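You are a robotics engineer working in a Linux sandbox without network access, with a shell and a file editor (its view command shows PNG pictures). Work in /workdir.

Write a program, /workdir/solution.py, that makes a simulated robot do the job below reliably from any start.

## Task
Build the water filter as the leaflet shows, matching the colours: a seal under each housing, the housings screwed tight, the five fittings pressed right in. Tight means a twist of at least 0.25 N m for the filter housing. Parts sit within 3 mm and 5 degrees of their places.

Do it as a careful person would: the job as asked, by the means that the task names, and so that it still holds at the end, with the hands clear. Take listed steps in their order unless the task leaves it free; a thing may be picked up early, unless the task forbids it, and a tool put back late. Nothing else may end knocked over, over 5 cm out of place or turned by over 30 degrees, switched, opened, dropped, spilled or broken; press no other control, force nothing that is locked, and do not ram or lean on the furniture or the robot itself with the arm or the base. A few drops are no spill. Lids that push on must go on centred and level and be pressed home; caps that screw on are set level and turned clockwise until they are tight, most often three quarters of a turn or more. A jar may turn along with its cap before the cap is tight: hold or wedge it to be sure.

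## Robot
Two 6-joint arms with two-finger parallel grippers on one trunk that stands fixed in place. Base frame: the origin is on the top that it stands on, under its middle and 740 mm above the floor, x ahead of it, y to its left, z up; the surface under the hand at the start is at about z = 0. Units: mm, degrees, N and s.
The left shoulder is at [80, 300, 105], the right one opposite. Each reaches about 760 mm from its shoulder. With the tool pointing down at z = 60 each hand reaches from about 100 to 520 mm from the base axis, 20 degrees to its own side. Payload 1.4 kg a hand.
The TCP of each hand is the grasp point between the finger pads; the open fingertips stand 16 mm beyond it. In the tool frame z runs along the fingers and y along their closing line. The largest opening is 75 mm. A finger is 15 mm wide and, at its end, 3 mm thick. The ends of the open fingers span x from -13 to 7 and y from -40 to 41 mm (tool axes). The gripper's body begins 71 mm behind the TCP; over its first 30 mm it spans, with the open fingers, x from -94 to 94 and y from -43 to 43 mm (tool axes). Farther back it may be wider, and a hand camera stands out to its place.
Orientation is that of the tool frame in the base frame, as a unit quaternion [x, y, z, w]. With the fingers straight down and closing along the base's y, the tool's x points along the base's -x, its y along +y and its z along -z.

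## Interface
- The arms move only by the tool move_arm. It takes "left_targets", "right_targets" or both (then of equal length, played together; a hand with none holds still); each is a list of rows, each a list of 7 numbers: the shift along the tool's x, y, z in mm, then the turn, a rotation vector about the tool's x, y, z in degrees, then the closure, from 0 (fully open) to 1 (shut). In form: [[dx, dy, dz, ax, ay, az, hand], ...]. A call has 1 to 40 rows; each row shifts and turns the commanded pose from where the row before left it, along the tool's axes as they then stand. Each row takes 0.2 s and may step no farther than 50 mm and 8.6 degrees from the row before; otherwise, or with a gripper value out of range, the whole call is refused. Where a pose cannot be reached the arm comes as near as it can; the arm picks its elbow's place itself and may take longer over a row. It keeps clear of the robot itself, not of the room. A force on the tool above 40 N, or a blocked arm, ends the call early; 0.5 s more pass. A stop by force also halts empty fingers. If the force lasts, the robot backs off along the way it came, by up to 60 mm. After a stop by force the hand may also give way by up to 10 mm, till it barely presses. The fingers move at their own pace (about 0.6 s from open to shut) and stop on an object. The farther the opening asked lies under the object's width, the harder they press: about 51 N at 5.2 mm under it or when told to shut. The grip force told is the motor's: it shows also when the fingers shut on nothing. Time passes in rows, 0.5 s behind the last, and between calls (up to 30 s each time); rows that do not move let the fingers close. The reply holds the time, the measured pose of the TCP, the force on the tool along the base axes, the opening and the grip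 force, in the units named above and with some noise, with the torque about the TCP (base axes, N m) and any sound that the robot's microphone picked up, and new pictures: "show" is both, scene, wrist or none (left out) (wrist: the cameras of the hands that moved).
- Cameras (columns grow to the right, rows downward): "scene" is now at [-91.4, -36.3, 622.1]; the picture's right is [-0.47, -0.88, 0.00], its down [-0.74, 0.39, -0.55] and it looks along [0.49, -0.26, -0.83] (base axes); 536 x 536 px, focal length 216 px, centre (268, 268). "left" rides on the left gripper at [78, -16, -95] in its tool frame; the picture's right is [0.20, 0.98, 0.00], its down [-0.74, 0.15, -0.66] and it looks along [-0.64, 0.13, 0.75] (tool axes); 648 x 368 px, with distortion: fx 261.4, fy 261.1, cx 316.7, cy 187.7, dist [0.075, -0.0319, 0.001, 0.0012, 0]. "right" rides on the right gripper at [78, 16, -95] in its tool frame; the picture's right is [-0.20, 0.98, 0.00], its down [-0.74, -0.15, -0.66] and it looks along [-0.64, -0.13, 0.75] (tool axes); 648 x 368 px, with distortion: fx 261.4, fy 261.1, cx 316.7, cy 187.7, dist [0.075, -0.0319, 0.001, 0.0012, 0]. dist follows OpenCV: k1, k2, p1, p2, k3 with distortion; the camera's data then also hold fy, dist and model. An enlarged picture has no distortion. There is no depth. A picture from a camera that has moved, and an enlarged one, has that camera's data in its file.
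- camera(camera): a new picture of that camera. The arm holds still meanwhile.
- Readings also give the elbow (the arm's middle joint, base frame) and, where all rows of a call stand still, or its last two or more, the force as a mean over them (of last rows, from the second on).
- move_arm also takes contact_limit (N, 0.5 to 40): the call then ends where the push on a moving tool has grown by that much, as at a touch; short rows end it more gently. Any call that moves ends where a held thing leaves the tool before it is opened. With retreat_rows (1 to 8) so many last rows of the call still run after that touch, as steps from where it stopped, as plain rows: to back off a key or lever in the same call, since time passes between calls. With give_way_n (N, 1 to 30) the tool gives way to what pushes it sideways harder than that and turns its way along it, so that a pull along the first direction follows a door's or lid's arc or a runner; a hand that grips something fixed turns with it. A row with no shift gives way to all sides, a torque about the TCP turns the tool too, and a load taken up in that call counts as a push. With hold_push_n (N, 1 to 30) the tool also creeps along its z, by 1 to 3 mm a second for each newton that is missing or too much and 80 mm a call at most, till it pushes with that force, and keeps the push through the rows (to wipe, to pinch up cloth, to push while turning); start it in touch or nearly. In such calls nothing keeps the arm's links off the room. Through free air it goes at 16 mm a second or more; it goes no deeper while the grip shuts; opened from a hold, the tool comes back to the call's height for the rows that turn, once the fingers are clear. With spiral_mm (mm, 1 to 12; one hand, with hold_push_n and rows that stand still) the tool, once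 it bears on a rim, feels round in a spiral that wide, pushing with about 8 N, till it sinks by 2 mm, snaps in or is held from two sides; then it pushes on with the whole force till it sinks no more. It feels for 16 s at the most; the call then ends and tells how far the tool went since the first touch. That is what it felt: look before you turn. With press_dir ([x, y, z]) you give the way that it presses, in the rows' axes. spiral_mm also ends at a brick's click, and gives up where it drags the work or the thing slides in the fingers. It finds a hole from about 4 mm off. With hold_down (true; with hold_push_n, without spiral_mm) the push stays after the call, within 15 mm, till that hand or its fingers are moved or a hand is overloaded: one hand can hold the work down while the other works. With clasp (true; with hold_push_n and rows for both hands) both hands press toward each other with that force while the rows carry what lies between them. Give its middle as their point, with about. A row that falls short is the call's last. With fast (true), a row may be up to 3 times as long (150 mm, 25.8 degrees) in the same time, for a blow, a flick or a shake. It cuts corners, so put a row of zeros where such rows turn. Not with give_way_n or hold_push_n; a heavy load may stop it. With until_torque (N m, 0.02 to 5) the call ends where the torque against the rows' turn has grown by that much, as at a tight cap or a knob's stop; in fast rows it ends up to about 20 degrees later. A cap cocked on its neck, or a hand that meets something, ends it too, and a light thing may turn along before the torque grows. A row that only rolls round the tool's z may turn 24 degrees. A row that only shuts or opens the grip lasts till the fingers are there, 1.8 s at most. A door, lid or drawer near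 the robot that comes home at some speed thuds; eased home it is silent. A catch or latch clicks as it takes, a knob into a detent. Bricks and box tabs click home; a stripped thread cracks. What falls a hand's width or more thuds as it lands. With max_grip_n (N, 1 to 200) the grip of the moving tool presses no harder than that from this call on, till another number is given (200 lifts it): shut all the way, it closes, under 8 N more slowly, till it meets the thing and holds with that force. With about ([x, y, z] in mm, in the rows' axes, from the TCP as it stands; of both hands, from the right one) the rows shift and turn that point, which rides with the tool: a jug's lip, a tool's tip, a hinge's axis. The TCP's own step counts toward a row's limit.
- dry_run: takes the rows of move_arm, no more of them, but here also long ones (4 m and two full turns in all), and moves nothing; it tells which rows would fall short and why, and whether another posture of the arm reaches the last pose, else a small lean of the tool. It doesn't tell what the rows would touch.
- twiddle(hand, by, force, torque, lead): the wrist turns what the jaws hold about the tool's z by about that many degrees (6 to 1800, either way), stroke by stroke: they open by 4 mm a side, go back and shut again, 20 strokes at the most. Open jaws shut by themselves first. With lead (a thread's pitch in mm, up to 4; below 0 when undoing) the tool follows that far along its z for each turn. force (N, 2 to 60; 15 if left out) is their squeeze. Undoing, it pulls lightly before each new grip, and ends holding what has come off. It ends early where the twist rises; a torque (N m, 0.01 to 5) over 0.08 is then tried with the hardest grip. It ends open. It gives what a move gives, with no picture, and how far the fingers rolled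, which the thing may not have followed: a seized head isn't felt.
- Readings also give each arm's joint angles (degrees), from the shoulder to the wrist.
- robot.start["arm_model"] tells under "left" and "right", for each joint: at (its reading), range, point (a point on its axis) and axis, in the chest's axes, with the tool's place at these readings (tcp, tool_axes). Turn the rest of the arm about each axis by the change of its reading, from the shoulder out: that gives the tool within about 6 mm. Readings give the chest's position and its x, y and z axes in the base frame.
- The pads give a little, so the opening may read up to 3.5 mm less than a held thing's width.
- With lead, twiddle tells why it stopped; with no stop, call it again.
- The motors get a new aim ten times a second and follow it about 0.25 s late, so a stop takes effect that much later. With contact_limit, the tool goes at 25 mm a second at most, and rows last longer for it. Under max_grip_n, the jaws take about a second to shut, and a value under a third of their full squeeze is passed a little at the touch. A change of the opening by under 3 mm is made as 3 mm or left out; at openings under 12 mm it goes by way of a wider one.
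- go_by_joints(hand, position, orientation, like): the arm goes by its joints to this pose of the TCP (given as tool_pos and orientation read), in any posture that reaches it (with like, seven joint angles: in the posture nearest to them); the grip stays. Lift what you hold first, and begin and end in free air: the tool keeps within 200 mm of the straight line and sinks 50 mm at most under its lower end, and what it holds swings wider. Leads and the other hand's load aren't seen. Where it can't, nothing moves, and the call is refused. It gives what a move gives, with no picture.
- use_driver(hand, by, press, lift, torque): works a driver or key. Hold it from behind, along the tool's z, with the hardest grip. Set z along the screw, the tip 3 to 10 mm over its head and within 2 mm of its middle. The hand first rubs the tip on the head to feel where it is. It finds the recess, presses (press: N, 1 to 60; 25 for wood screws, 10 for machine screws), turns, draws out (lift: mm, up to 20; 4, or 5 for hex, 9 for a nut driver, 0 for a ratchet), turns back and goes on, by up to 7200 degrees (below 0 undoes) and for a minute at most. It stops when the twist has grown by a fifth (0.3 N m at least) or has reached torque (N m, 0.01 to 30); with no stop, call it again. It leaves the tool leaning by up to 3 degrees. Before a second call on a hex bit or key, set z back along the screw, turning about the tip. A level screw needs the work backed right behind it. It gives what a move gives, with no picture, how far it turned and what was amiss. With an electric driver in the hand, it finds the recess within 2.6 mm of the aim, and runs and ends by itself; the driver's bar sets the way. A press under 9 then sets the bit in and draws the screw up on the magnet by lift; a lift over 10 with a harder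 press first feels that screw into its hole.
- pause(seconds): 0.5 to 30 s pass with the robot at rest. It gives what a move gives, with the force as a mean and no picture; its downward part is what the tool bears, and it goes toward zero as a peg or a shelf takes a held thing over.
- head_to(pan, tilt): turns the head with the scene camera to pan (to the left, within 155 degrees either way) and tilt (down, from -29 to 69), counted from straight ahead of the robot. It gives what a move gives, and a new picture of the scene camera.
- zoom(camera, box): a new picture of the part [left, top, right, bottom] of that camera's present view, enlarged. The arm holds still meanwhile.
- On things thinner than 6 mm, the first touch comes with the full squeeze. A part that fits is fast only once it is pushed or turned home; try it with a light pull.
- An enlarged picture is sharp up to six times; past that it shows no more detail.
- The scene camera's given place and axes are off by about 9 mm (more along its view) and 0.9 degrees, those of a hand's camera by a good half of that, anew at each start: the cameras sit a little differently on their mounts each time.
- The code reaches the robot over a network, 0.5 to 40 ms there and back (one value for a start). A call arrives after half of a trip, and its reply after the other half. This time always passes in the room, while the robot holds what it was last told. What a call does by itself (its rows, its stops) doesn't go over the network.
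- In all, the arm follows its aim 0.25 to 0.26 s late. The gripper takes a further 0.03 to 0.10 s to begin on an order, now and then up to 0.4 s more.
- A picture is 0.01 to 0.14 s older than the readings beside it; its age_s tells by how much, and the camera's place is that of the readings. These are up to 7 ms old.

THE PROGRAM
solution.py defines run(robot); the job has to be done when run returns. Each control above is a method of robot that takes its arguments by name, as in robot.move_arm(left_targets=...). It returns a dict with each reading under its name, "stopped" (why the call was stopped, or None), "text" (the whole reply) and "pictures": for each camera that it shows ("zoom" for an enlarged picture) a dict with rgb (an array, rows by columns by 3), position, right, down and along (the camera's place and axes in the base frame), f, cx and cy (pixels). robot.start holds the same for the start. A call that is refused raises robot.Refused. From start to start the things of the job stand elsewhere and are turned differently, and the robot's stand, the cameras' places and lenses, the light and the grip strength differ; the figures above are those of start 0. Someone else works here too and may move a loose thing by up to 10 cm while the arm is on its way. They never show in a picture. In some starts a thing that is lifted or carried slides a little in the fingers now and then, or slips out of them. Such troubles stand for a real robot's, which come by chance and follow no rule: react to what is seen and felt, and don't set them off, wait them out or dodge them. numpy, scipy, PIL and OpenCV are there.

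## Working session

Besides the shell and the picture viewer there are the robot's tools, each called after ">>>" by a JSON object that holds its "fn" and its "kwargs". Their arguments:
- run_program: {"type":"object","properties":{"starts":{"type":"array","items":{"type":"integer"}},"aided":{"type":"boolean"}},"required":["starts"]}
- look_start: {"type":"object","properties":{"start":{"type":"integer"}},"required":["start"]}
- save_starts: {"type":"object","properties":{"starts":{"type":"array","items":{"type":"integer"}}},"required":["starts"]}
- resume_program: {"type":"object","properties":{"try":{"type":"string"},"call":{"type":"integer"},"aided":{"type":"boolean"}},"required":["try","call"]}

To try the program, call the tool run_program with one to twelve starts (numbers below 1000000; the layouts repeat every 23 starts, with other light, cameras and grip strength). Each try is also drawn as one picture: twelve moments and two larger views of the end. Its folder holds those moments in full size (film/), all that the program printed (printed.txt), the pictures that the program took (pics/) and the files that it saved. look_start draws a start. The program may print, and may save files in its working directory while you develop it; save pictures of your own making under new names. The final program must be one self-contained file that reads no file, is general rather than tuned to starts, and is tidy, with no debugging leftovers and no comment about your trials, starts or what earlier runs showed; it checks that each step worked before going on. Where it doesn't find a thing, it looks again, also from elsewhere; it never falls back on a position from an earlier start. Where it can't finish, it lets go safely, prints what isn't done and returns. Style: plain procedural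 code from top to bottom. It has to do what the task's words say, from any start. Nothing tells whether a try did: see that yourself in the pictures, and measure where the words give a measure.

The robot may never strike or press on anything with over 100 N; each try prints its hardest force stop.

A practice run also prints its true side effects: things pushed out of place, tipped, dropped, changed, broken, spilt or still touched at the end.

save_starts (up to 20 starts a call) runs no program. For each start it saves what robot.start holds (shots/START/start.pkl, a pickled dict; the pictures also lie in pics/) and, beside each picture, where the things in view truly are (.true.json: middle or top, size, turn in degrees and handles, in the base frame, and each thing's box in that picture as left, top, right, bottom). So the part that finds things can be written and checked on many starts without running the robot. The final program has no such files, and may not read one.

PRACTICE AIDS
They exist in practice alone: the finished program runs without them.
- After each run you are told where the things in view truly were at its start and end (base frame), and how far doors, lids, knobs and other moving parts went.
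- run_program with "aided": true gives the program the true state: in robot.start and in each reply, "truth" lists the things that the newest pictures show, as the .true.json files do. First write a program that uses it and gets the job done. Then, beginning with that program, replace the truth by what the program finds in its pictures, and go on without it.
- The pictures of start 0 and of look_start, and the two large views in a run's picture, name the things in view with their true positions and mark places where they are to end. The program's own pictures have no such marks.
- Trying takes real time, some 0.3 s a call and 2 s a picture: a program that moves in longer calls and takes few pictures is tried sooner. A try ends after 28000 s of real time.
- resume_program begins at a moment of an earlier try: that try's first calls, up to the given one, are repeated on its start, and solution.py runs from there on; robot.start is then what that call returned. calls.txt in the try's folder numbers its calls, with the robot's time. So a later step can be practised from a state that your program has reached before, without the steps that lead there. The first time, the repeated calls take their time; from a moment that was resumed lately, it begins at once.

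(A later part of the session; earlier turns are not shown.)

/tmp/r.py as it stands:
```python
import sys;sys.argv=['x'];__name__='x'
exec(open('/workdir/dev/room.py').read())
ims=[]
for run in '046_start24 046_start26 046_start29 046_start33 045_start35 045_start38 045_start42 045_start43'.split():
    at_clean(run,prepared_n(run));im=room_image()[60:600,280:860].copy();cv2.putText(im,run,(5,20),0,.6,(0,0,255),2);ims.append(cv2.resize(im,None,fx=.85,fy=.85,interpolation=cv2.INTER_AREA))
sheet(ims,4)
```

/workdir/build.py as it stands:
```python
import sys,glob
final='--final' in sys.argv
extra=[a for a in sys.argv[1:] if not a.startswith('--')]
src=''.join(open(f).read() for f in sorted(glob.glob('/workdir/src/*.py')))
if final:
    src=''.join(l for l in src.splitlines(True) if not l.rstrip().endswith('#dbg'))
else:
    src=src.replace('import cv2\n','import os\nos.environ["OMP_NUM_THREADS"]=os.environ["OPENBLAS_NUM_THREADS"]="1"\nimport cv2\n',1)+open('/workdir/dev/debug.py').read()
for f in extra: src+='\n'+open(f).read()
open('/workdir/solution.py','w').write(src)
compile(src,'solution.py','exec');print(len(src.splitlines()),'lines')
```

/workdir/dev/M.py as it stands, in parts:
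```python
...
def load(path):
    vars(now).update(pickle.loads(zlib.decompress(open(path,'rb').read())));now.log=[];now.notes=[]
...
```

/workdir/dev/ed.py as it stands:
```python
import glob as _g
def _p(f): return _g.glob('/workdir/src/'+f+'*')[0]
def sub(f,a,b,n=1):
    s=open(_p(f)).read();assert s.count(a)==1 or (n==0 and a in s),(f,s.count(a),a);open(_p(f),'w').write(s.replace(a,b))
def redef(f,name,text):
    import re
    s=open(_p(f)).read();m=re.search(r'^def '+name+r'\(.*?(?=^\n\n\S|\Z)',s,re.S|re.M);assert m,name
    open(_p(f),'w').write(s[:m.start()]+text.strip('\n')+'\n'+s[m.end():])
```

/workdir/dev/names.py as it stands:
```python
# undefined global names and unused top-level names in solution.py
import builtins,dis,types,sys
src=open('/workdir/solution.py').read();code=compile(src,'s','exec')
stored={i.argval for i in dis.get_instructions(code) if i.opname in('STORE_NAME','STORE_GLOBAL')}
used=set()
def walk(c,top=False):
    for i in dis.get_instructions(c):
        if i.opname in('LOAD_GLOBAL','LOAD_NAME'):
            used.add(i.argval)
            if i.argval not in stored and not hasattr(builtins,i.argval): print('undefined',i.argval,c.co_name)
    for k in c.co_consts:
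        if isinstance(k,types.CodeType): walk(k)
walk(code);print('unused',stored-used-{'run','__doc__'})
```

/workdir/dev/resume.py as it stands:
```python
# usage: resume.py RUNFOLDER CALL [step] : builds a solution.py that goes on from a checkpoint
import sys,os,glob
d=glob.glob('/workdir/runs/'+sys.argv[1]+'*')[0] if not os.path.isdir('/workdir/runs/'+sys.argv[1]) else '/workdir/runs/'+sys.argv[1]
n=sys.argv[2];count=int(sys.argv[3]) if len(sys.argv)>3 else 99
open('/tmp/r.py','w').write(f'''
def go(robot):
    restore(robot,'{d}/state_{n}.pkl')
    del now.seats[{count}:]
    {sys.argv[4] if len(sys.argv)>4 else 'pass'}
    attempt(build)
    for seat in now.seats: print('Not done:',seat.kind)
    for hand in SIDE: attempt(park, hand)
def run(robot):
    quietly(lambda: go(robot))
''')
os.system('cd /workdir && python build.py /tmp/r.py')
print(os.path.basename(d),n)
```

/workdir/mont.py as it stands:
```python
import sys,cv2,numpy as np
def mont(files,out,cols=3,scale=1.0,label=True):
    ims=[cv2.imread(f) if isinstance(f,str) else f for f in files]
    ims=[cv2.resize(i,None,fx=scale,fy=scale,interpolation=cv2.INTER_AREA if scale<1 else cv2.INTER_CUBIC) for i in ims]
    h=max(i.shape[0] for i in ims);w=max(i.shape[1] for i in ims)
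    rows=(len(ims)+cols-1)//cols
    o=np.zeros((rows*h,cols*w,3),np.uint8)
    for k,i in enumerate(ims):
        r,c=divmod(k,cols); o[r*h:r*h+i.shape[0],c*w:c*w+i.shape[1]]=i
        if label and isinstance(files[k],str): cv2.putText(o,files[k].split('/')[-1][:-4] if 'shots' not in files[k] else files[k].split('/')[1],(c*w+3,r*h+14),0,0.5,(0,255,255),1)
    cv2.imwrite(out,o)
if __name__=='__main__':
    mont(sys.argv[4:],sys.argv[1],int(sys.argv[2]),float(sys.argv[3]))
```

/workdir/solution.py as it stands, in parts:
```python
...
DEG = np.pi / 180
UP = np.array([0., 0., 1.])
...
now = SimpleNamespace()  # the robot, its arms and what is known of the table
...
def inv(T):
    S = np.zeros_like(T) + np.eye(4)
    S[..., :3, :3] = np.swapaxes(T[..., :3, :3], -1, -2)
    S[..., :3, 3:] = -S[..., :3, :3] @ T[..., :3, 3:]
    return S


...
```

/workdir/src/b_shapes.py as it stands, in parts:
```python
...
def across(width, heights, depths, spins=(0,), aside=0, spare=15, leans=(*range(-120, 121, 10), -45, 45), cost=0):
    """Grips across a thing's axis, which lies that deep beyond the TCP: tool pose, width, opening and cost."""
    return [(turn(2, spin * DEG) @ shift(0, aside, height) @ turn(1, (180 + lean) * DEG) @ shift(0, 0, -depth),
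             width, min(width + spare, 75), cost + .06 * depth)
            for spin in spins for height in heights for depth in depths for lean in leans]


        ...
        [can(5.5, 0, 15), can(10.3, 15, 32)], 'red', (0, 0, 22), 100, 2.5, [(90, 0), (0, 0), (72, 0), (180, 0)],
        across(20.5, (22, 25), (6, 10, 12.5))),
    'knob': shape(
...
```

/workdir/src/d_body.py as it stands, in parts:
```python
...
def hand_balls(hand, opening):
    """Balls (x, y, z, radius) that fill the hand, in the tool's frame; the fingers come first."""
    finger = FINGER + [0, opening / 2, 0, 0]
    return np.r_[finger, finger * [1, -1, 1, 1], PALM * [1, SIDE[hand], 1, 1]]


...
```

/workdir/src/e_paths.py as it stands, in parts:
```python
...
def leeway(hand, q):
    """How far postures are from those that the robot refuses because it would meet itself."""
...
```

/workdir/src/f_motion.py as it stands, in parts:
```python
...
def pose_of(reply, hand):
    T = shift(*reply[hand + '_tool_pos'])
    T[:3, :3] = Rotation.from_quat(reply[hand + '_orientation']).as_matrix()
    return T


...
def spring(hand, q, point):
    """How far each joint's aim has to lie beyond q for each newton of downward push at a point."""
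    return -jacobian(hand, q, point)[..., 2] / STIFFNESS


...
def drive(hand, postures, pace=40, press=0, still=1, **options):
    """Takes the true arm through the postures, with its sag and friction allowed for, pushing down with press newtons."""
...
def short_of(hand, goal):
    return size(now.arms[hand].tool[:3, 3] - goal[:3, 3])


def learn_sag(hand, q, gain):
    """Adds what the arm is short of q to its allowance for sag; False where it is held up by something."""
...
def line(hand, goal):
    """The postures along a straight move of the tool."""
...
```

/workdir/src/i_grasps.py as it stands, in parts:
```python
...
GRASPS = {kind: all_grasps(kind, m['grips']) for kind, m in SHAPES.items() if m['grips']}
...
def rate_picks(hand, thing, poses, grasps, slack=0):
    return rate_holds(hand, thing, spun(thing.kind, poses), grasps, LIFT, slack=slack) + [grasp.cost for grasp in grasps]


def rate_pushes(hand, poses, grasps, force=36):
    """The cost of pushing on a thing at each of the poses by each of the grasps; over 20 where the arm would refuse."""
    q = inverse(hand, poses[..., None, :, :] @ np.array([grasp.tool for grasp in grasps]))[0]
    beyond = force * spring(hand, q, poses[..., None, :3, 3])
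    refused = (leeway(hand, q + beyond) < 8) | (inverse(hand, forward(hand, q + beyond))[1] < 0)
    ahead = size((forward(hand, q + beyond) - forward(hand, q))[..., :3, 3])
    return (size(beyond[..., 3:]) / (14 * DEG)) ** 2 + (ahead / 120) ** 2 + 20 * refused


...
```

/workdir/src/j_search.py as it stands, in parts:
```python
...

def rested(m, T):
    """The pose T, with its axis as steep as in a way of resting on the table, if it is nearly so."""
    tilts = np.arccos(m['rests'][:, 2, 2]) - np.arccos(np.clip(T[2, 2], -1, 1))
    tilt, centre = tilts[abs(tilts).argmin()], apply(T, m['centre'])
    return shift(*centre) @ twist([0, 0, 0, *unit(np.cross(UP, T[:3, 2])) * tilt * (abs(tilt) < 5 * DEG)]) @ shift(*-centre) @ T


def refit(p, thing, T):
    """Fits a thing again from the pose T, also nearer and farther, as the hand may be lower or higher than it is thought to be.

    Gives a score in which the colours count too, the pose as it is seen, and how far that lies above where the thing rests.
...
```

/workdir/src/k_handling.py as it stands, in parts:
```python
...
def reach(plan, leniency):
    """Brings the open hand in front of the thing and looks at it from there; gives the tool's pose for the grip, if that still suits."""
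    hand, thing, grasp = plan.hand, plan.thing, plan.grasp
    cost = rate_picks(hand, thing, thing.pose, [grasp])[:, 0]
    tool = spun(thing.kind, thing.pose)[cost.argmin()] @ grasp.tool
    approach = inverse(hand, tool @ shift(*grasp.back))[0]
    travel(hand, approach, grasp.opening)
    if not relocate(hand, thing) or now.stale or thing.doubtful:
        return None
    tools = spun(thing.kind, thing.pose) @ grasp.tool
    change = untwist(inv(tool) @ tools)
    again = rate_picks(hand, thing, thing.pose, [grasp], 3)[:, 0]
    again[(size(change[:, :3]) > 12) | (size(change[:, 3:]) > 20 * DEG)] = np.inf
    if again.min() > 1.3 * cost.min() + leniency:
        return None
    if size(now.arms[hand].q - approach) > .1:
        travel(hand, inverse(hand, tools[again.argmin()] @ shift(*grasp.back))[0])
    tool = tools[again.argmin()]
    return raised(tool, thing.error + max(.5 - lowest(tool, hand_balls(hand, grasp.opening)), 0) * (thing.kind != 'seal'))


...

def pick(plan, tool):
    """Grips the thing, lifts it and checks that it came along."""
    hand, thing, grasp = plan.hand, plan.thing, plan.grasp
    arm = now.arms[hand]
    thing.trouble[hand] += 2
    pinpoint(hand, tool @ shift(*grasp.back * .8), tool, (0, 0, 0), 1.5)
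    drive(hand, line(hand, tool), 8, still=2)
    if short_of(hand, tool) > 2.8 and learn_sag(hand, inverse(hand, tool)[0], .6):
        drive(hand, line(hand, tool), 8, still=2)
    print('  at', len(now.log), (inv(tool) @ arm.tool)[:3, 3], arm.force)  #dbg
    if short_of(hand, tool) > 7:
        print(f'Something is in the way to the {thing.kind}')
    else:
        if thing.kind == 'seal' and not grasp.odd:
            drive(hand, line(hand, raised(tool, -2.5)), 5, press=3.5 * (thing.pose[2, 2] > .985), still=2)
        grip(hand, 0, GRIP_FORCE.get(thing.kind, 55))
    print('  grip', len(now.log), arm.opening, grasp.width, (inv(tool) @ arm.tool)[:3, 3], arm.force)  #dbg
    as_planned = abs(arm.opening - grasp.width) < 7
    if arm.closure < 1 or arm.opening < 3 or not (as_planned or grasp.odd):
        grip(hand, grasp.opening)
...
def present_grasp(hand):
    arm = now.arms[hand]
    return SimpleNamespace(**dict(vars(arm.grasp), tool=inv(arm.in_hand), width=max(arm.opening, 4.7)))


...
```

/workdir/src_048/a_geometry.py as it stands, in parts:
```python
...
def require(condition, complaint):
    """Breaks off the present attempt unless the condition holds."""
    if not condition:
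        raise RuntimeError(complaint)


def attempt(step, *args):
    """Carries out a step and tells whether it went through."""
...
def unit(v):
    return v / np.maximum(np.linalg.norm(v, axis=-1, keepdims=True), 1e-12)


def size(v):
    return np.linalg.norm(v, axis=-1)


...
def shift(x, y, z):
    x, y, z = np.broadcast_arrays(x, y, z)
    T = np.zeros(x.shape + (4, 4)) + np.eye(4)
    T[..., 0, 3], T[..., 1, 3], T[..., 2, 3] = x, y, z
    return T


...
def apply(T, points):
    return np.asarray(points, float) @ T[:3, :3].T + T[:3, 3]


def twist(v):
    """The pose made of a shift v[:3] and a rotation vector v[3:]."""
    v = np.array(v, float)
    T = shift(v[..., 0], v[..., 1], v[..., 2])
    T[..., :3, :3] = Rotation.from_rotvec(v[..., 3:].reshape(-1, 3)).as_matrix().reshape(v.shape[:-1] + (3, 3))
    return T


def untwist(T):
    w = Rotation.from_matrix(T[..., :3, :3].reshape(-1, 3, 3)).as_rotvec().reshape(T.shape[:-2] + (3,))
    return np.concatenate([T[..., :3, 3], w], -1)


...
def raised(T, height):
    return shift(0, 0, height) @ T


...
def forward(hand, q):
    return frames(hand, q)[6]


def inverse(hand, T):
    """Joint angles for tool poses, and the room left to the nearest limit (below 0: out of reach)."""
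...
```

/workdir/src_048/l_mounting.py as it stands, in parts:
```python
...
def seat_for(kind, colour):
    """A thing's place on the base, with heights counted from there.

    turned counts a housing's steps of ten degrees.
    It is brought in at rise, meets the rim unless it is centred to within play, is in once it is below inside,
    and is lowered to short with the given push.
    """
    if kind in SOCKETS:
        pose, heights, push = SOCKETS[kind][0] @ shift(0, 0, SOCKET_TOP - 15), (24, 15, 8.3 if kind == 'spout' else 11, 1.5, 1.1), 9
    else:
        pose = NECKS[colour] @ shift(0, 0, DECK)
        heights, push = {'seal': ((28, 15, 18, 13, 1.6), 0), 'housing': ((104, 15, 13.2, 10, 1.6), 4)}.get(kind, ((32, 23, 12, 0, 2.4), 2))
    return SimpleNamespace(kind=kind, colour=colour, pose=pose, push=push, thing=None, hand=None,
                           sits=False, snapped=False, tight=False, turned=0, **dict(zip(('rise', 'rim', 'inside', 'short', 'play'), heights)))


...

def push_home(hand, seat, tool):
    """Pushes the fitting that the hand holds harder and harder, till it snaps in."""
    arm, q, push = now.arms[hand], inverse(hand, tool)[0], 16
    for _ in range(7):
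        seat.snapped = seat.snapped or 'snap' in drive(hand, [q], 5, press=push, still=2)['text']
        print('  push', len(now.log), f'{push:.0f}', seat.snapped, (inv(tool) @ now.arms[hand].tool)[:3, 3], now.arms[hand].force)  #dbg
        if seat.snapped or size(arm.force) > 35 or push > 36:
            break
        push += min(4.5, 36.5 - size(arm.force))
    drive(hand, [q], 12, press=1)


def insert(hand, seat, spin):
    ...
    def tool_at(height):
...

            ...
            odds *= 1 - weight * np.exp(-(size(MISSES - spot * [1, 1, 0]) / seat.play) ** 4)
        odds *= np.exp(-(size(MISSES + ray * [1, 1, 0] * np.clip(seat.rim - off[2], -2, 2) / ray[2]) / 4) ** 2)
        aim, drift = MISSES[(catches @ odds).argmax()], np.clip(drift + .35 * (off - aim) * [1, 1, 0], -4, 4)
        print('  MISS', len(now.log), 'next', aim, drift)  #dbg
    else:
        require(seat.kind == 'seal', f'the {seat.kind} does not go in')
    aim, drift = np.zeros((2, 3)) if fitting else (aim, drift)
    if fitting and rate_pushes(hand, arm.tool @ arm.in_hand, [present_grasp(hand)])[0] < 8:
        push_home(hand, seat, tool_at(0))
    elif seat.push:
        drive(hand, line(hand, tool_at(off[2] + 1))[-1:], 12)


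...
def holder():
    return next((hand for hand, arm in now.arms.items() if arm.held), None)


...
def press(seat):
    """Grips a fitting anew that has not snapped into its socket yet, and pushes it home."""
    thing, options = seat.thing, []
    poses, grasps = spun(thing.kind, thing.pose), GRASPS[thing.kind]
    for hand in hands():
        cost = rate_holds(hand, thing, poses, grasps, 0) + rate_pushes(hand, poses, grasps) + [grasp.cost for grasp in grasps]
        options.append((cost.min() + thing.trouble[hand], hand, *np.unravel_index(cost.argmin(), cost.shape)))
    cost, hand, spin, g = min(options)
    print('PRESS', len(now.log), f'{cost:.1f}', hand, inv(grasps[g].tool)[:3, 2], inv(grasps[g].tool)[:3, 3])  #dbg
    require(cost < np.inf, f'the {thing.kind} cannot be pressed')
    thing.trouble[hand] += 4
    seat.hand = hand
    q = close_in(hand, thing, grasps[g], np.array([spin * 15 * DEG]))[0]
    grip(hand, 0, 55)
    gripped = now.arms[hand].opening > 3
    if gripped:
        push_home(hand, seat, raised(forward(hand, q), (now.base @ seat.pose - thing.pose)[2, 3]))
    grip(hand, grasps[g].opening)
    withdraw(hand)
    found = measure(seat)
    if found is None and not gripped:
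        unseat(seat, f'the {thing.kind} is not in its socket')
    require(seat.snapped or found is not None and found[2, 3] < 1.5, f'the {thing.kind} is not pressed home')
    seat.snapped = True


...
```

```bash
cd /workdir; cat > /tmp/e.py <<'E'
exec(open('/workdir/dev/ed.py').read())
redef('j','rested','''
def rested(m, T):
    """The pose T, tilted into a way of resting on the table if it is nearly in one."""
    ups = m['rests'][:, 2, :3]
    if m['round']:
        ups = np.c_[size(ups[:, :2])[:, None] * unit(T[2, :2]), ups[:, 2]]
    up, centre = T[:3, :3] @ ups[(ups @ T[2, :3]).argmax()], apply(T, m['centre'])
    near = up[2] > np.cos((5 if m['round'] else 11) * DEG)
    return shift(*centre) @ twist([0, 0, 0, *np.cross(up, UP) * near]) @ shift(*-centre) @ T
''')
sub('k','''    change = untwist(inv(tool) @ tools)
    again = rate_picks(hand, thing, thing.pose, [grasp], 3)[:, 0]
    again[(size(change[:, :3]) > 12) | (size(change[:, 3:]) > 20 * DEG)] = np.inf
''','''    change = size(untwist(inv(tool) @ tools) * [1, 1, 1, 35, 35, 35])
    again = np.where(change < 15, rate_picks(hand, thing, thing.pose, [grasp], 3)[:, 0], np.inf)
    again[change < 2.5] = cost.min()
''')
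sub('k','''def pick(plan, tool):''','''def advance(hand, tool):
    drive(hand, line(hand, tool), 8, still=2)
    if short_of(hand, tool) > 2.8 and learn_sag(hand, inverse(hand, tool)[0], .6):
        drive(hand, line(hand, tool), 8, still=2)


def pick(plan, tool):''')
sub('k','''    drive(hand, line(hand, tool), 8, still=2)
    if short_of(hand, tool) > 2.8 and learn_sag(hand, inverse(hand, tool)[0], .6):
        drive(hand, line(hand, tool), 8, still=2)
    print('  at',''','''    attempt(advance, hand, tool)
    print('  at',''')
sub('k','''    if short_of(hand, tool) > 7:
''','''    if arm.lost or short_of(hand, tool) > (15 if grasp.odd and size(arm.force) < 7 else 7):
''')
redef('l','push_home','''
def push_home(hand, seat, tool, grasp):
    """Pushes the fitting that the hand holds harder and harder, till it snaps in; tells whether it got all the push there is."""
    arm, q, push = now.arms[hand], inverse(hand, tool)[0], 16
    while not seat.snapped and size(arm.force) < 35 and push < 56:
        if push > 30 and rate_pushes(hand, tool @ inv(grasp.tool), [grasp], push)[0] > 20:
            break
        seat.snapped = 'snap' in drive(hand, [q], 5, press=push, still=2)['text']
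        print('  push', len(now.log), f'{push:.0f}', seat.snapped, (inv(tool) @ now.arms[hand].tool)[:3, 3], now.arms[hand].force)  #dbg
        push += min(4.5, 36.5 - size(arm.force))
    firm = size(arm.force) > 33
    drive(hand, [q], 12, press=1)
    return firm
''')
sub('l',"push_home(hand, seat, tool_at(0))","push_home(hand, seat, tool_at(0), present_grasp(hand))")
sub('l','''    if gripped:
        push_home(hand, seat, raised(forward(hand, q), (now.base @ seat.pose - thing.pose)[2, 3]))
''','''    firm = gripped and push_home(hand, seat, raised(forward(hand, q), (now.base @ seat.pose - thing.pose)[2, 3]), grasps[g])
''')
sub('l','''    require(seat.snapped or found is not None and found[2, 3] < 1.5, f'the {thing.kind} is not pressed home')
''','''    seat.shoves += firm
    require(seat.snapped or seat.shoves > 1 and found is not None and found[2, 3] < 1.5, f'the {thing.kind} is not pressed home')
''')
sub('l','''sits=False, snapped=False, tight=False, turned=0, **dict''','''sits=False, snapped=False, tight=False, turned=0, shoves=0,
                           **dict''')
E
python /tmp/e.py; grep -n "ahead" src/*.py; python - <<'E'
exec(open('/workdir/dev/M.py').read())
# how far ahead and how bent the aims of the recorded pushes were
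import re
for d in sorted(glob.glob('/workdir/runs/04[89]_*')):
    log,notes=pickle.load(open(d+'/log.pkl','rb'));out=[]
    for l in open(d+'/trace.txt'):
        m=re.match(r'  push (\d+) (\d+) (\w+)',l)
        if m and int(m[2])>=29:
            x=log[int(m[1])-1];h=[k for k in x[1] if 'targets' in k][0].split('_')[0];T=pose_of(x[2],h);q=inverse(h,T)[0]
            b=int(m[2])*spring(h,q,apply(T,(0,0,12)));out.append('%s:%d/%.0f,%.0fmm,%.0fd'%(m[1],int(m[2]),size(np.array(x[2][h+'_ft_force'])),size((forward(h,q+b)-T)[:3,3]),size(b[3:])/DEG))
    if out: print(d[-11:],' '.join(out[-7:]))
E
```

```text
src/i_grasps.py:107:    ahead = size((forward(hand, q + beyond) - forward(hand, q))[..., :3, 3])
src/i_grasps.py:108:    return (size(beyond[..., 3:]) / (14 * DEG)) ** 2 + (ahead / 120) ** 2 + 20 * refused
048_start48 718:30/23,63mm,13d 719:34/26,71mm,14d 720:38/32,79mm,16d
048_start49 641:30/26,98mm,28d 642:34/31,110mm,32d 1169:30/23,86mm,6d
048_start51 742:30/28,66mm,13d
048_start52 966:30/27,101mm,28d
048_start53 1481:30/25,76mm,2d
048_start55 825:38/34,69mm,10d 844:30/33,57mm,8d 845:33/36,62mm,9d 867:30/26,140mm,13d 868:34/29,156mm,14d 886:30/33,56mm,8d 887:33/37,61mm,8d
048_start57 663:30/31,109mm,27d 1109:30/23,47mm,9d 1110:34/26,53mm,10d 1111:38/30,59mm,12d
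048_start58 759:30/28,104mm,30d 760:34/34,118mm,34d 761:37/32,128mm,37d 774:30/23,48mm,6d 775:34/24,53mm,7d
049_start24 250:30/26,81mm,2d 251:34/27,92mm,3d
049_start33 113:30/24,67mm,13d 114:34/28,75mm,14d 115:38/34,82mm,16d 128:30/24,59mm,7d 129:34/24,67mm,8d
049_start47 258:30/23,79mm,7d 259:34/26,87mm,7d
049_start48 136:30/24,57mm,13d 137:34/28,64mm,15d 138:38/31,71mm,16d 151:30/22,56mm,12d 152:34/27,63mm,14d 153:38/31,70mm,15d
049_start51 119:30/25,69mm,13d 241:30/23,90mm,14d 242:34/26,100mm,15d
049_start54 308:30/26,42mm,9d
049_start55 268:30/25,67mm,8d 269:34/28,75mm,9d 270:38/30,83mm,10d
049_start56 93:30/27,65mm,13d 94:34/27,73mm,14d 95:38/32,82mm,16d 674:29/35,68mm,13d 687:30/26,57mm,7d 688:34/29,63mm,8d 689:38/33,70mm,9d
```

```bash
cd /workdir; cat > /tmp/e.py <<'E'
exec(open('/workdir/dev/ed.py').read())
sub('i','''    refused = (leeway(hand, q + beyond) < 8) | (inverse(hand, forward(hand, q + beyond))[1] < 0)
    ahead = size((forward(hand, q + beyond) - forward(hand, q))[..., :3, 3])
''','''    ahead = size((forward(hand, q + beyond) - forward(hand, q))[..., :3, 3])
    refused = (leeway(hand, q + beyond) < 8) | (inverse(hand, forward(hand, q + beyond))[1] < 0) | (ahead > 140)
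''')
E
python /tmp/e.py; python dev/names.py; python dev/resume.py 049_start48 122 1 "WANTED['housing']=6"
```

```text
unused {'restore'}
2499 lines
049_start48 122
```

>>> {"fn": "resume_program", "kwargs": {"try": "049_start48", "call": 122}}

```text
start 48: the program ran to its end; ended at 428 s after 35 calls; force stops 0; side effects: none; picture: runs/050_start48/film.png
truly, at the start (base frame, mm): filter base middle [293.0, -315.0, 27.0], turned -90.0 degrees; seal ring middle [427.0, -156.0, 19.0], turned 92.0 degrees; sediment cartridge middle [250.0, -124.0, 48.0], turned 71.0 degrees; seal ring middle [429.0, -243.0, 19.0], turned 92.0 degrees; carbon cartridge middle [511.0, -309.0, 48.0], turned -162.0 degrees; seal ring middle [432.0, -330.0, 19.0], turned 92.0 degrees; resin cartridge middle [515.0, -100.0, 48.0], turned -167.0 degrees; filter housing middle [133.0, -130.0, 28.0], turned -65.0 degrees; filter housing middle [286.0, -32.0, 28.0], turned -10.0 degrees; filter housing middle [493.0, -13.0, 28.0], turned 9.0 degrees; inlet elbow middle [198.0, -611.0, 8.0], turned -175.0 degrees; drain bung middle [176.0, -519.0, 11.0], turned 175.0 degrees; tap knob middle [433.0, -598.0, 12.0], turned 39.0 degrees; swan spout middle [288.0, -579.0, 75.0], turned -83.0 degrees; jet manifold middle [430.0, 300.0, 13.0], turned -90.0 degrees; seal board middle [429.0, -243.0, 9.0], turned -88.0 degrees
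truly, at the end (base frame, mm): filter base middle [293.0, -315.0, 27.0], turned -90.0 degrees; seal ring middle [427.0, -156.0, 19.0], turned 92.0 degrees; sediment cartridge middle [250.0, -124.0, 48.0], turned 71.0 degrees; seal ring middle [429.0, -243.0, 19.0], turned 92.0 degrees; carbon cartridge middle [511.0, -309.0, 48.0], turned -162.0 degrees; seal ring middle [432.0, -330.0, 19.0], turned 92.0 degrees; resin cartridge middle [515.0, -100.0, 48.0], turned -167.0 degrees; filter housing middle [133.0, -130.0, 28.0], turned -65.0 degrees; filter housing middle [286.0, -32.0, 28.0], turned -10.0 degrees; filter housing middle [493.0, -13.0, 28.0], turned 9.0 degrees; inlet elbow middle [198.0, -611.0, 8.0], turned -175.0 degrees; pressure gauge middle [138.0, -360.0, 19.0], turned -117.0 degrees; drain bung middle [247.0, -315.0, 50.0], turned 167.0 degrees; tap knob middle [433.0, -598.0, 12.0], turned 39.0 degrees; swan spout middle [288.0, -579.0, 75.0], turned -83.0 degrees
the bung is not pressed home
 calls 157 cpu 7
```

```bash
cd /workdir; cat runs/050_start48/trace.txt | cut -c1-200
```

```text
PRESS 122 2.0 right [ 0.2  0.  -1. ] [-4.3  0.  30.6]
  push 133 16 False [-2.3 -0.9 -0.5] [-0.3 -0.3 20.2]
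  push 134 20 False [-2.2 -1.2  0. ] [-0.1 -2.2 20.7]
  push 135 25 False [-2.3 -3.2  2.6] [-1.5 -2.  25.2]
  push 136 30 False [-2.7 -2.9  2.5] [-3.5  1.2 27.1]
  push 137 34 False [-2.9 -3.4  3. ] [ 0.6 -1.  28.4]
  push 138 38 False [-2.9 -3.7  3.3] [ 1.3 -0.2 32.2]
  push 139 43 False [-3.5 -3.6  3.6] [ 1.3  4.  35.4]
  measured 143 0.89 base 0.57 [-0.1  0.   3.3  0.2 -0.2 40.6] True
Setback: the bung is not pressed home
   at 143 ['complete', 'press']
PRESS 143 7.3 right [ 0.3  0.  -0.9] [-8.6  0.  29.5]
  push 150 16 True [-1.2 -0.1 -1.2] [ 0.1 -0.2 19.2]
  measured 154 0.88 base 0.80 [ 0.1 -0.   0.4  0.3  0.1 40.6] True
== 154 done bung cpu 7 t 419
  drift 155 [-1.7 -0.4  0.2  0.1  1.8 -0. ]
```

```bash
cd /workdir; cat > /tmp/e.py <<'E'
exec(open('/workdir/dev/ed.py').read())
redef('i','rate_pushes','''
def headroom(grasp):
    """How far the shut fingers stay above the socket's rim when a fitting is home."""
    balls = hand_balls('right', grasp.width)
    centres = apply(grasp.tool, balls[:, :3])
    return (centres[:, 2] - balls[:, 3] - 15)[size(centres[:, :2]) - balls[:, 3] < 12].min(initial=9)


def rate_pushes(hand, poses, grasps, force=36):
    """The cost of pushing on a fitting at each of the poses by each of the grasps; over 20 where it is of no use."""
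    q = inverse(hand, poses[..., None, :, :] @ np.array([grasp.tool for grasp in grasps]))[0]
    beyond = force * spring(hand, q, poses[..., None, :3, 3])
    ahead = size((forward(hand, q + beyond) - forward(hand, q))[..., :3, 3])
    refused = (leeway(hand, q + beyond) < 8) | (inverse(hand, forward(hand, q + beyond))[1] < 0) | (ahead > 140)
    low = np.maximum(min(force, 36) / 4 - 5 - np.array([headroom(grasp) for grasp in grasps]), 0)
    return (size(beyond[..., 3:]) / (14 * DEG)) ** 2 + (ahead / 120) ** 2 + (low / 1.5) ** 2 + 20 * refused
''')
E
python /tmp/e.py; cat > /tmp/t7.py <<'E'
exec(open('/workdir/dev/M.py').read())
import re
for kind in ('bung','elbow','spout','knob','gauge'):
    h=np.array([headroom(g) for g in GRASPS[kind]]);print(kind,len(h),np.histogram(h,[-30,-3,0,2,4,30])[0])
# headroom of the recorded direct pushes against their outcome
for d in sorted(glob.glob('/workdir/runs/04[89]_*')):
    L=open(d+'/trace.txt').read().split('\n');out=[]
    for i,l in enumerate(L):
        m=re.match(r'== (\d+) held (bung|elbow|spout)',l)
        if m:
            seg=[]
            for k in L[i+1:]:
                if k.startswith('=='): break
                seg.append(k)
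            p=[k for k in seg if k.startswith('  push')]
            if p:
                load(d+'/state_%s.pkl'%m[1]);h=holder()
                out.append('%s %.1f %s@%s'%(m[2],headroom(present_grasp(h)),p[-1].split()[3][0],p[-1].split()[2]))
    print(d[-11:],out)
E
python /tmp/t7.py
```

```text
bung 162 [46 55 28 25  5]
elbow 270 [ 32  38  18  36 138]
spout 686 [  0  48  31  98 509]
knob 81 [ 0  0  0  0 80]
gauge 162 [  0   0   0   0 160]
048_start47 ['bung 2.6 T@20']
048_start48 []
048_start49 ['bung 2.7 F@34', 'spout 9.0 T@25']
048_start50 []
048_start51 ['bung 2.4 T@25']
048_start52 ['spout 9.0 T@25']
048_start53 ['bung 3.4 T@20', 'spout 9.0 T@16']
048_start54 ['spout 9.0 T@25']
048_start55 ['bung 2.5 F@38']
048_start56 ['bung 4.3 T@20']
048_start57 ['bung 2.4 T@30', 'elbow 7.7 F@20', 'spout 9.0 T@16']
048_start58 ['bung -0.9 F@37']
049_start24 ['bung -2.2 T@20', 'spout 9.0 T@20']
049_start33 ['spout 9.0 T@25']
049_start43 ['bung 3.8 T@25', 'elbow 8.5 T@20', 'spout 9.0 T@20']
049_start47 ['bung 3.6 T@16', 'spout 9.0 T@20']
049_start48 ['spout 9.0 T@25']
049_start51 ['bung 2.7 T@25']
049_start54 ['spout 9.0 T@25']
049_start55 ['spout 9.0 T@20']
049_start56 ['spout 9.0 T@25']
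049_start58 ['spout 9.0 T@25']
049_start70 ['spout 9.0 T@20']
049_start79 ['spout 9.0 T@20']
```

```bash
cd /workdir; cat > /tmp/e.py <<'E'
exec(open('/workdir/dev/ed.py').read())
sub('b',"across(20.5, (22, 25), (6, 10, 12.5))","across(20.5, (22, 25), (6, 10, 12.5)) + across(20.5, (27,), (10, 12), cost=.5)")
E
python /tmp/e.py; python dev/resume.py 049_start33 188 1 "WANTED['housing']=6"
```

```text
2507 lines
049_start33 188
```

>>> {"fn": "resume_program", "kwargs": {"try": "049_start33", "call": 188}}

```text
start 33: the program ran to its end; ended at 776 s after 98 calls; force stops 0; side effects: none; picture: runs/051_start33/film.png
truly, at the start (base frame, mm): filter base middle [307.0, -318.0, 27.0], turned -91.0 degrees; seal ring middle [447.0, -247.0, 19.0], turned 88.0 degrees; sediment cartridge middle [127.0, -211.0, 48.0], turned -133.0 degrees; seal ring middle [444.0, -334.0, 19.0], turned 88.0 degrees; carbon cartridge middle [190.0, -273.0, 48.0], turned 178.0 degrees; seal ring middle [441.0, -420.0, 19.0], turned 88.0 degrees; resin cartridge middle [316.0, -138.0, 48.0], turned -44.0 degrees; filter housing middle [124.0, -78.0, 28.0], turned -121.0 degrees; filter housing middle [295.0, -21.0, 28.0], turned -12.0 degrees; filter housing middle [474.0, -24.0, 28.0], turned -7.0 degrees; inlet elbow middle [362.0, -621.0, 8.0], turned 164.0 degrees; pressure gauge middle [536.0, -610.0, 19.0], turned -98.0 degrees; drain bung middle [156.0, -506.0, 11.0], turned -8.0 degrees; tap knob middle [192.0, -452.0, 15.0], turned -51.0 degrees; swan spout middle [258.0, -560.0, 75.0], turned -90.0 degrees; jet manifold middle [430.0, 300.0, 13.0], turned -90.0 degrees
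truly, at the end (base frame, mm): filter base middle [307.0, -318.0, 27.0], turned -91.0 degrees; seal ring middle [447.0, -247.0, 19.0], turned 88.0 degrees; sediment cartridge middle [127.0, -211.0, 48.0], turned -133.0 degrees; seal ring middle [444.0, -334.0, 19.0], turned 88.0 degrees; carbon cartridge middle [190.0, -273.0, 48.0], turned 178.0 degrees; seal ring middle [441.0, -420.0, 19.0], turned 88.0 degrees; resin cartridge middle [316.0, -138.0, 48.0], turned -44.0 degrees; filter housing middle [124.0, -78.0, 28.0], turned -121.0 degrees; filter housing middle [295.0, -21.0, 28.0], turned -12.0 degrees; filter housing middle [474.0, -24.0, 28.0], turned -7.0 degrees; inlet elbow middle [256.0, -209.0, 54.0], turned -92.0 degrees; pressure gauge middle [262.0, -263.0, 53.0], turned -54.0 degrees; drain bung middle [261.0, -317.0, 49.0], turned 139.0 degrees; tap knob middle [192.0, -452.0, 15.0], turned -51.0 degrees; swan spout middle [258.0, -560.0, 75.0], turned -90.0 degrees
 calls 286 cpu 31
```

```bash
cd /workdir; cut -c1-170 runs/051_start33/trace.txt | grep -v "held \|seen \|off " | head -30; python dev/resume.py 049_start70 128 1 "WANTED['housing']=6"
```

```text
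PLAN 189 elbow 42.9 right [ 366.6 -619.5    8.9] relay odd [ 0.7  0.3 -0.6] [-24.2  -3.1  32.5] [  0   0 -40]
  at 197 [ 0.9 -0.  -0.5] [0.3 0.3 0.9]
  grip 198 34.3 32.87862 [ 1.5 -0.1  0. ] [-1.8  1.4  0.4]
  LAY 200 18.7 [ 179.  -536.3    8.9] [-0.9  0.4  0. ]
PLAN 207 elbow 11.4 right [ 164.5 -530.     8.9]   [ 0.8  0.  -0.6] [-23.7   7.6  32.4] [  0   0 -28]
  at 213 [-0.2 -0.5 -0.3] [-2.1  0.2  2.1]
  grip 214 32.4 33 [-0.3  0.   0.1] [-1.3 -0.4  1.4]
SEAT 216 elbow 8.8 225
  push 226 16 False [ 4.2  0.3 -4.3] [-6.3  3.5 23.3]
  push 227 20 False [ 3.3  0.4 -3.7] [-6.2  2.7 26.2]
  push 228 25 True [-0.2  0.3 -1.5] [-4.2  2.6 29.3]
  measured 232 0.76 base 0.73 [  -0.1   -0.1    0.5    0.3   -0.7 -133.3] True
== 232 mounted elbow cpu 23 t 653
  measured 233 0.78 base 0.70 [  -0.    -0.1    0.6    0.3   -0.6 -133.4] True
STROKE 233 9.8 right [-0.5  0.  -0.9] [15.5 -7.6 39.3] [ 0.  57.5]
  measured 245 0.85 base 0.81 [ -0.   -0.    0.1  -0.1   0.1 -76.2] False
  measured 247 0.81 base 0.78 [ -0.    0.    0.1  -0.    0.2 -77.1] True
STROKE 247 5.9 right [-0.  0. -1.] [ 0.  0. 36.] [ 0.  38.7]
  measured 257 0.77 base 0.36 [  0.1  -0.1   1.   -0.4  -0.1 -38.4] True
STROKE 257 6.3 right [-0.6  0.  -0.8] [18.   0.  23.4] [ 0. 29.]
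  measured 266 0.72 base 0.74 [  0.1   0.    1.1   0.3   0.7 -10.1] True
STROKE 266 4.8 right [-0.  0. -1.] [ 0.  -7.6 41. ] [ 0.  10.2]
  measured 276 0.77 base 0.61 [ 0.1  0.  -0.5 -0.5  0.1 -2.3] True
STROKE 276 4.1 right [-0.  0. -1.] [ 0.  -7.6 41. ] [0.  2.3]
  BASE MOVED 279 0.63 [ 0.4 -4.1 -0.6 -0.1  0.1 -0.2]
  measured 285 0.79 base 0.63 [ 0.1  0.1 -0.3 -0.1  0.1 -0.9] True
== 285 done elbow cpu 30 t 769
2507 lines
049_start70 128
```

>>> {"fn": "resume_program", "kwargs": {"try": "049_start70", "call": 128}}

```text
start 70: the program ran to its end; ended at 500 s after 49 calls; force stops 0; side effects: none; picture: runs/052_start70/film.png
truly, at the start (base frame, mm): filter base middle [293.0, -115.0, 27.0], turned -90.0 degrees; seal ring middle [426.0, -28.0, 19.0], turned 90.0 degrees; sediment cartridge middle [80.0, -90.0, 48.0], turned 79.0 degrees; seal ring middle [426.0, -115.0, 19.0], turned 90.0 degrees; carbon cartridge middle [501.0, -214.0, 48.0], turned 77.0 degrees; seal ring middle [426.0, -202.0, 19.0], turned 90.0 degrees; resin cartridge middle [510.0, -76.0, 48.0], turned 26.0 degrees; filter housing middle [281.0, 70.0, 28.0], turned 170.0 degrees; filter housing middle [237.0, 186.0, 53.0], turned 96.0 degrees; filter housing middle [449.0, 120.0, 28.0], turned -97.0 degrees; inlet elbow middle [519.0, -154.0, 8.0], turned 31.0 degrees; drain bung middle [514.0, -5.0, 11.0], turned -12.0 degrees; tap knob middle [623.0, -351.0, 15.0], turned 110.0 degrees; swan spout middle [242.0, -347.0, 75.0], turned -99.0 degrees; pilot nozzle middle [398.0, 300.0, 38.0], turned 90.0 degrees; flame probe middle [398.0, 258.0, 38.0], turned 90.0 degrees
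truly, at the end (base frame, mm): filter base middle [293.0, -115.0, 27.0], turned -90.0 degrees; seal ring middle [426.0, -28.0, 19.0], turned 90.0 degrees; sediment cartridge middle [80.0, -90.0, 48.0], turned 79.0 degrees; seal ring middle [426.0, -115.0, 19.0], turned 90.0 degrees; carbon cartridge middle [501.0, -214.0, 48.0], turned 77.0 degrees; seal ring middle [426.0, -202.0, 19.0], turned 90.0 degrees; resin cartridge middle [510.0, -76.0, 48.0], turned 26.0 degrees; filter housing middle [281.0, 70.0, 28.0], turned 170.0 degrees; filter housing middle [237.0, 186.0, 53.0], turned 96.0 degrees; filter housing middle [449.0, 120.0, 28.0], turned -97.0 degrees; inlet elbow middle [519.0, -154.0, 8.0], turned 31.0 degrees; pressure gauge middle [247.0, -61.0, 52.0], turned 102.0 degrees; drain bung middle [247.0, -115.0, 49.0], turned -180.0 degrees; tap knob middle [623.0, -351.0, 15.0], turned 110.0 degrees; swan spout middle [242.0, -347.0, 75.0], turned -99.0 degrees
the right arm could not reach a place
 calls 177 cpu 77
```

```bash
cd /workdir; cut -c1-150 runs/052_start70/trace.txt | grep -v "held \|seen \|off " | head -14; rm -rf src_048; cp -r src src_053; python build.py
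```

```text
PLAN 129 gauge 57.6 right [ 141.7 -360.2   18.4] relay odd [-0.2 -0.  -1. ] [10.9 -2.1 36.6] [  0   0 -40]
PLAN 135 gauge 48.9 right [ 144.3 -362.4   18.5] relay odd [-0.2 -0.  -1. ] [ 9.6 -0.4 42.3] [  0   0 -40]
STOP 143 4, 0.0, 146.3, 63.2, 93.8, 21.9]
right_elbow: [-55.0, -214.1, 312.0]
right hand out of reach, approached as far as the arm can: row 1 (row 1: the arm would meet the robot's body; short by 4.0 mm and 1.0 degrees)
right joints allow a turn about the to [0.1 2.9 2.5] [-37.1 -37.6  58.6  58.8  -5.4  21.4] [-0.3  0.9  2.3 -4.4 -1.6 -0.5]
Setback: the right arm could not reach a place
   at 144 ['advance', 'drive', 'send']
  at 144 [ 5.3  0.9 -7. ] [-1.3  0.5  0.2]
  grip 145 32.2 33.216568 [ 5.3  0.6 -6.8] [-1.3  1.6  0.7]
  LAY 147 9.3 [ 170.9 -237.7    0. ] [0. 0. 1.]
PLAN 154 gauge 1.2 right [ 167.9 -237.7   18.5]   [-0.  0. -1.] [ 0.  0. 43.] [  0   0 -28]
  at 160 [-0.8 -0.6 -0.6] [0.  0.1 1.2]
  grip 161 32.5 34 [-1.6 -0.3 -0.3] [0.6 0.3 2.6]
2496 lines
```

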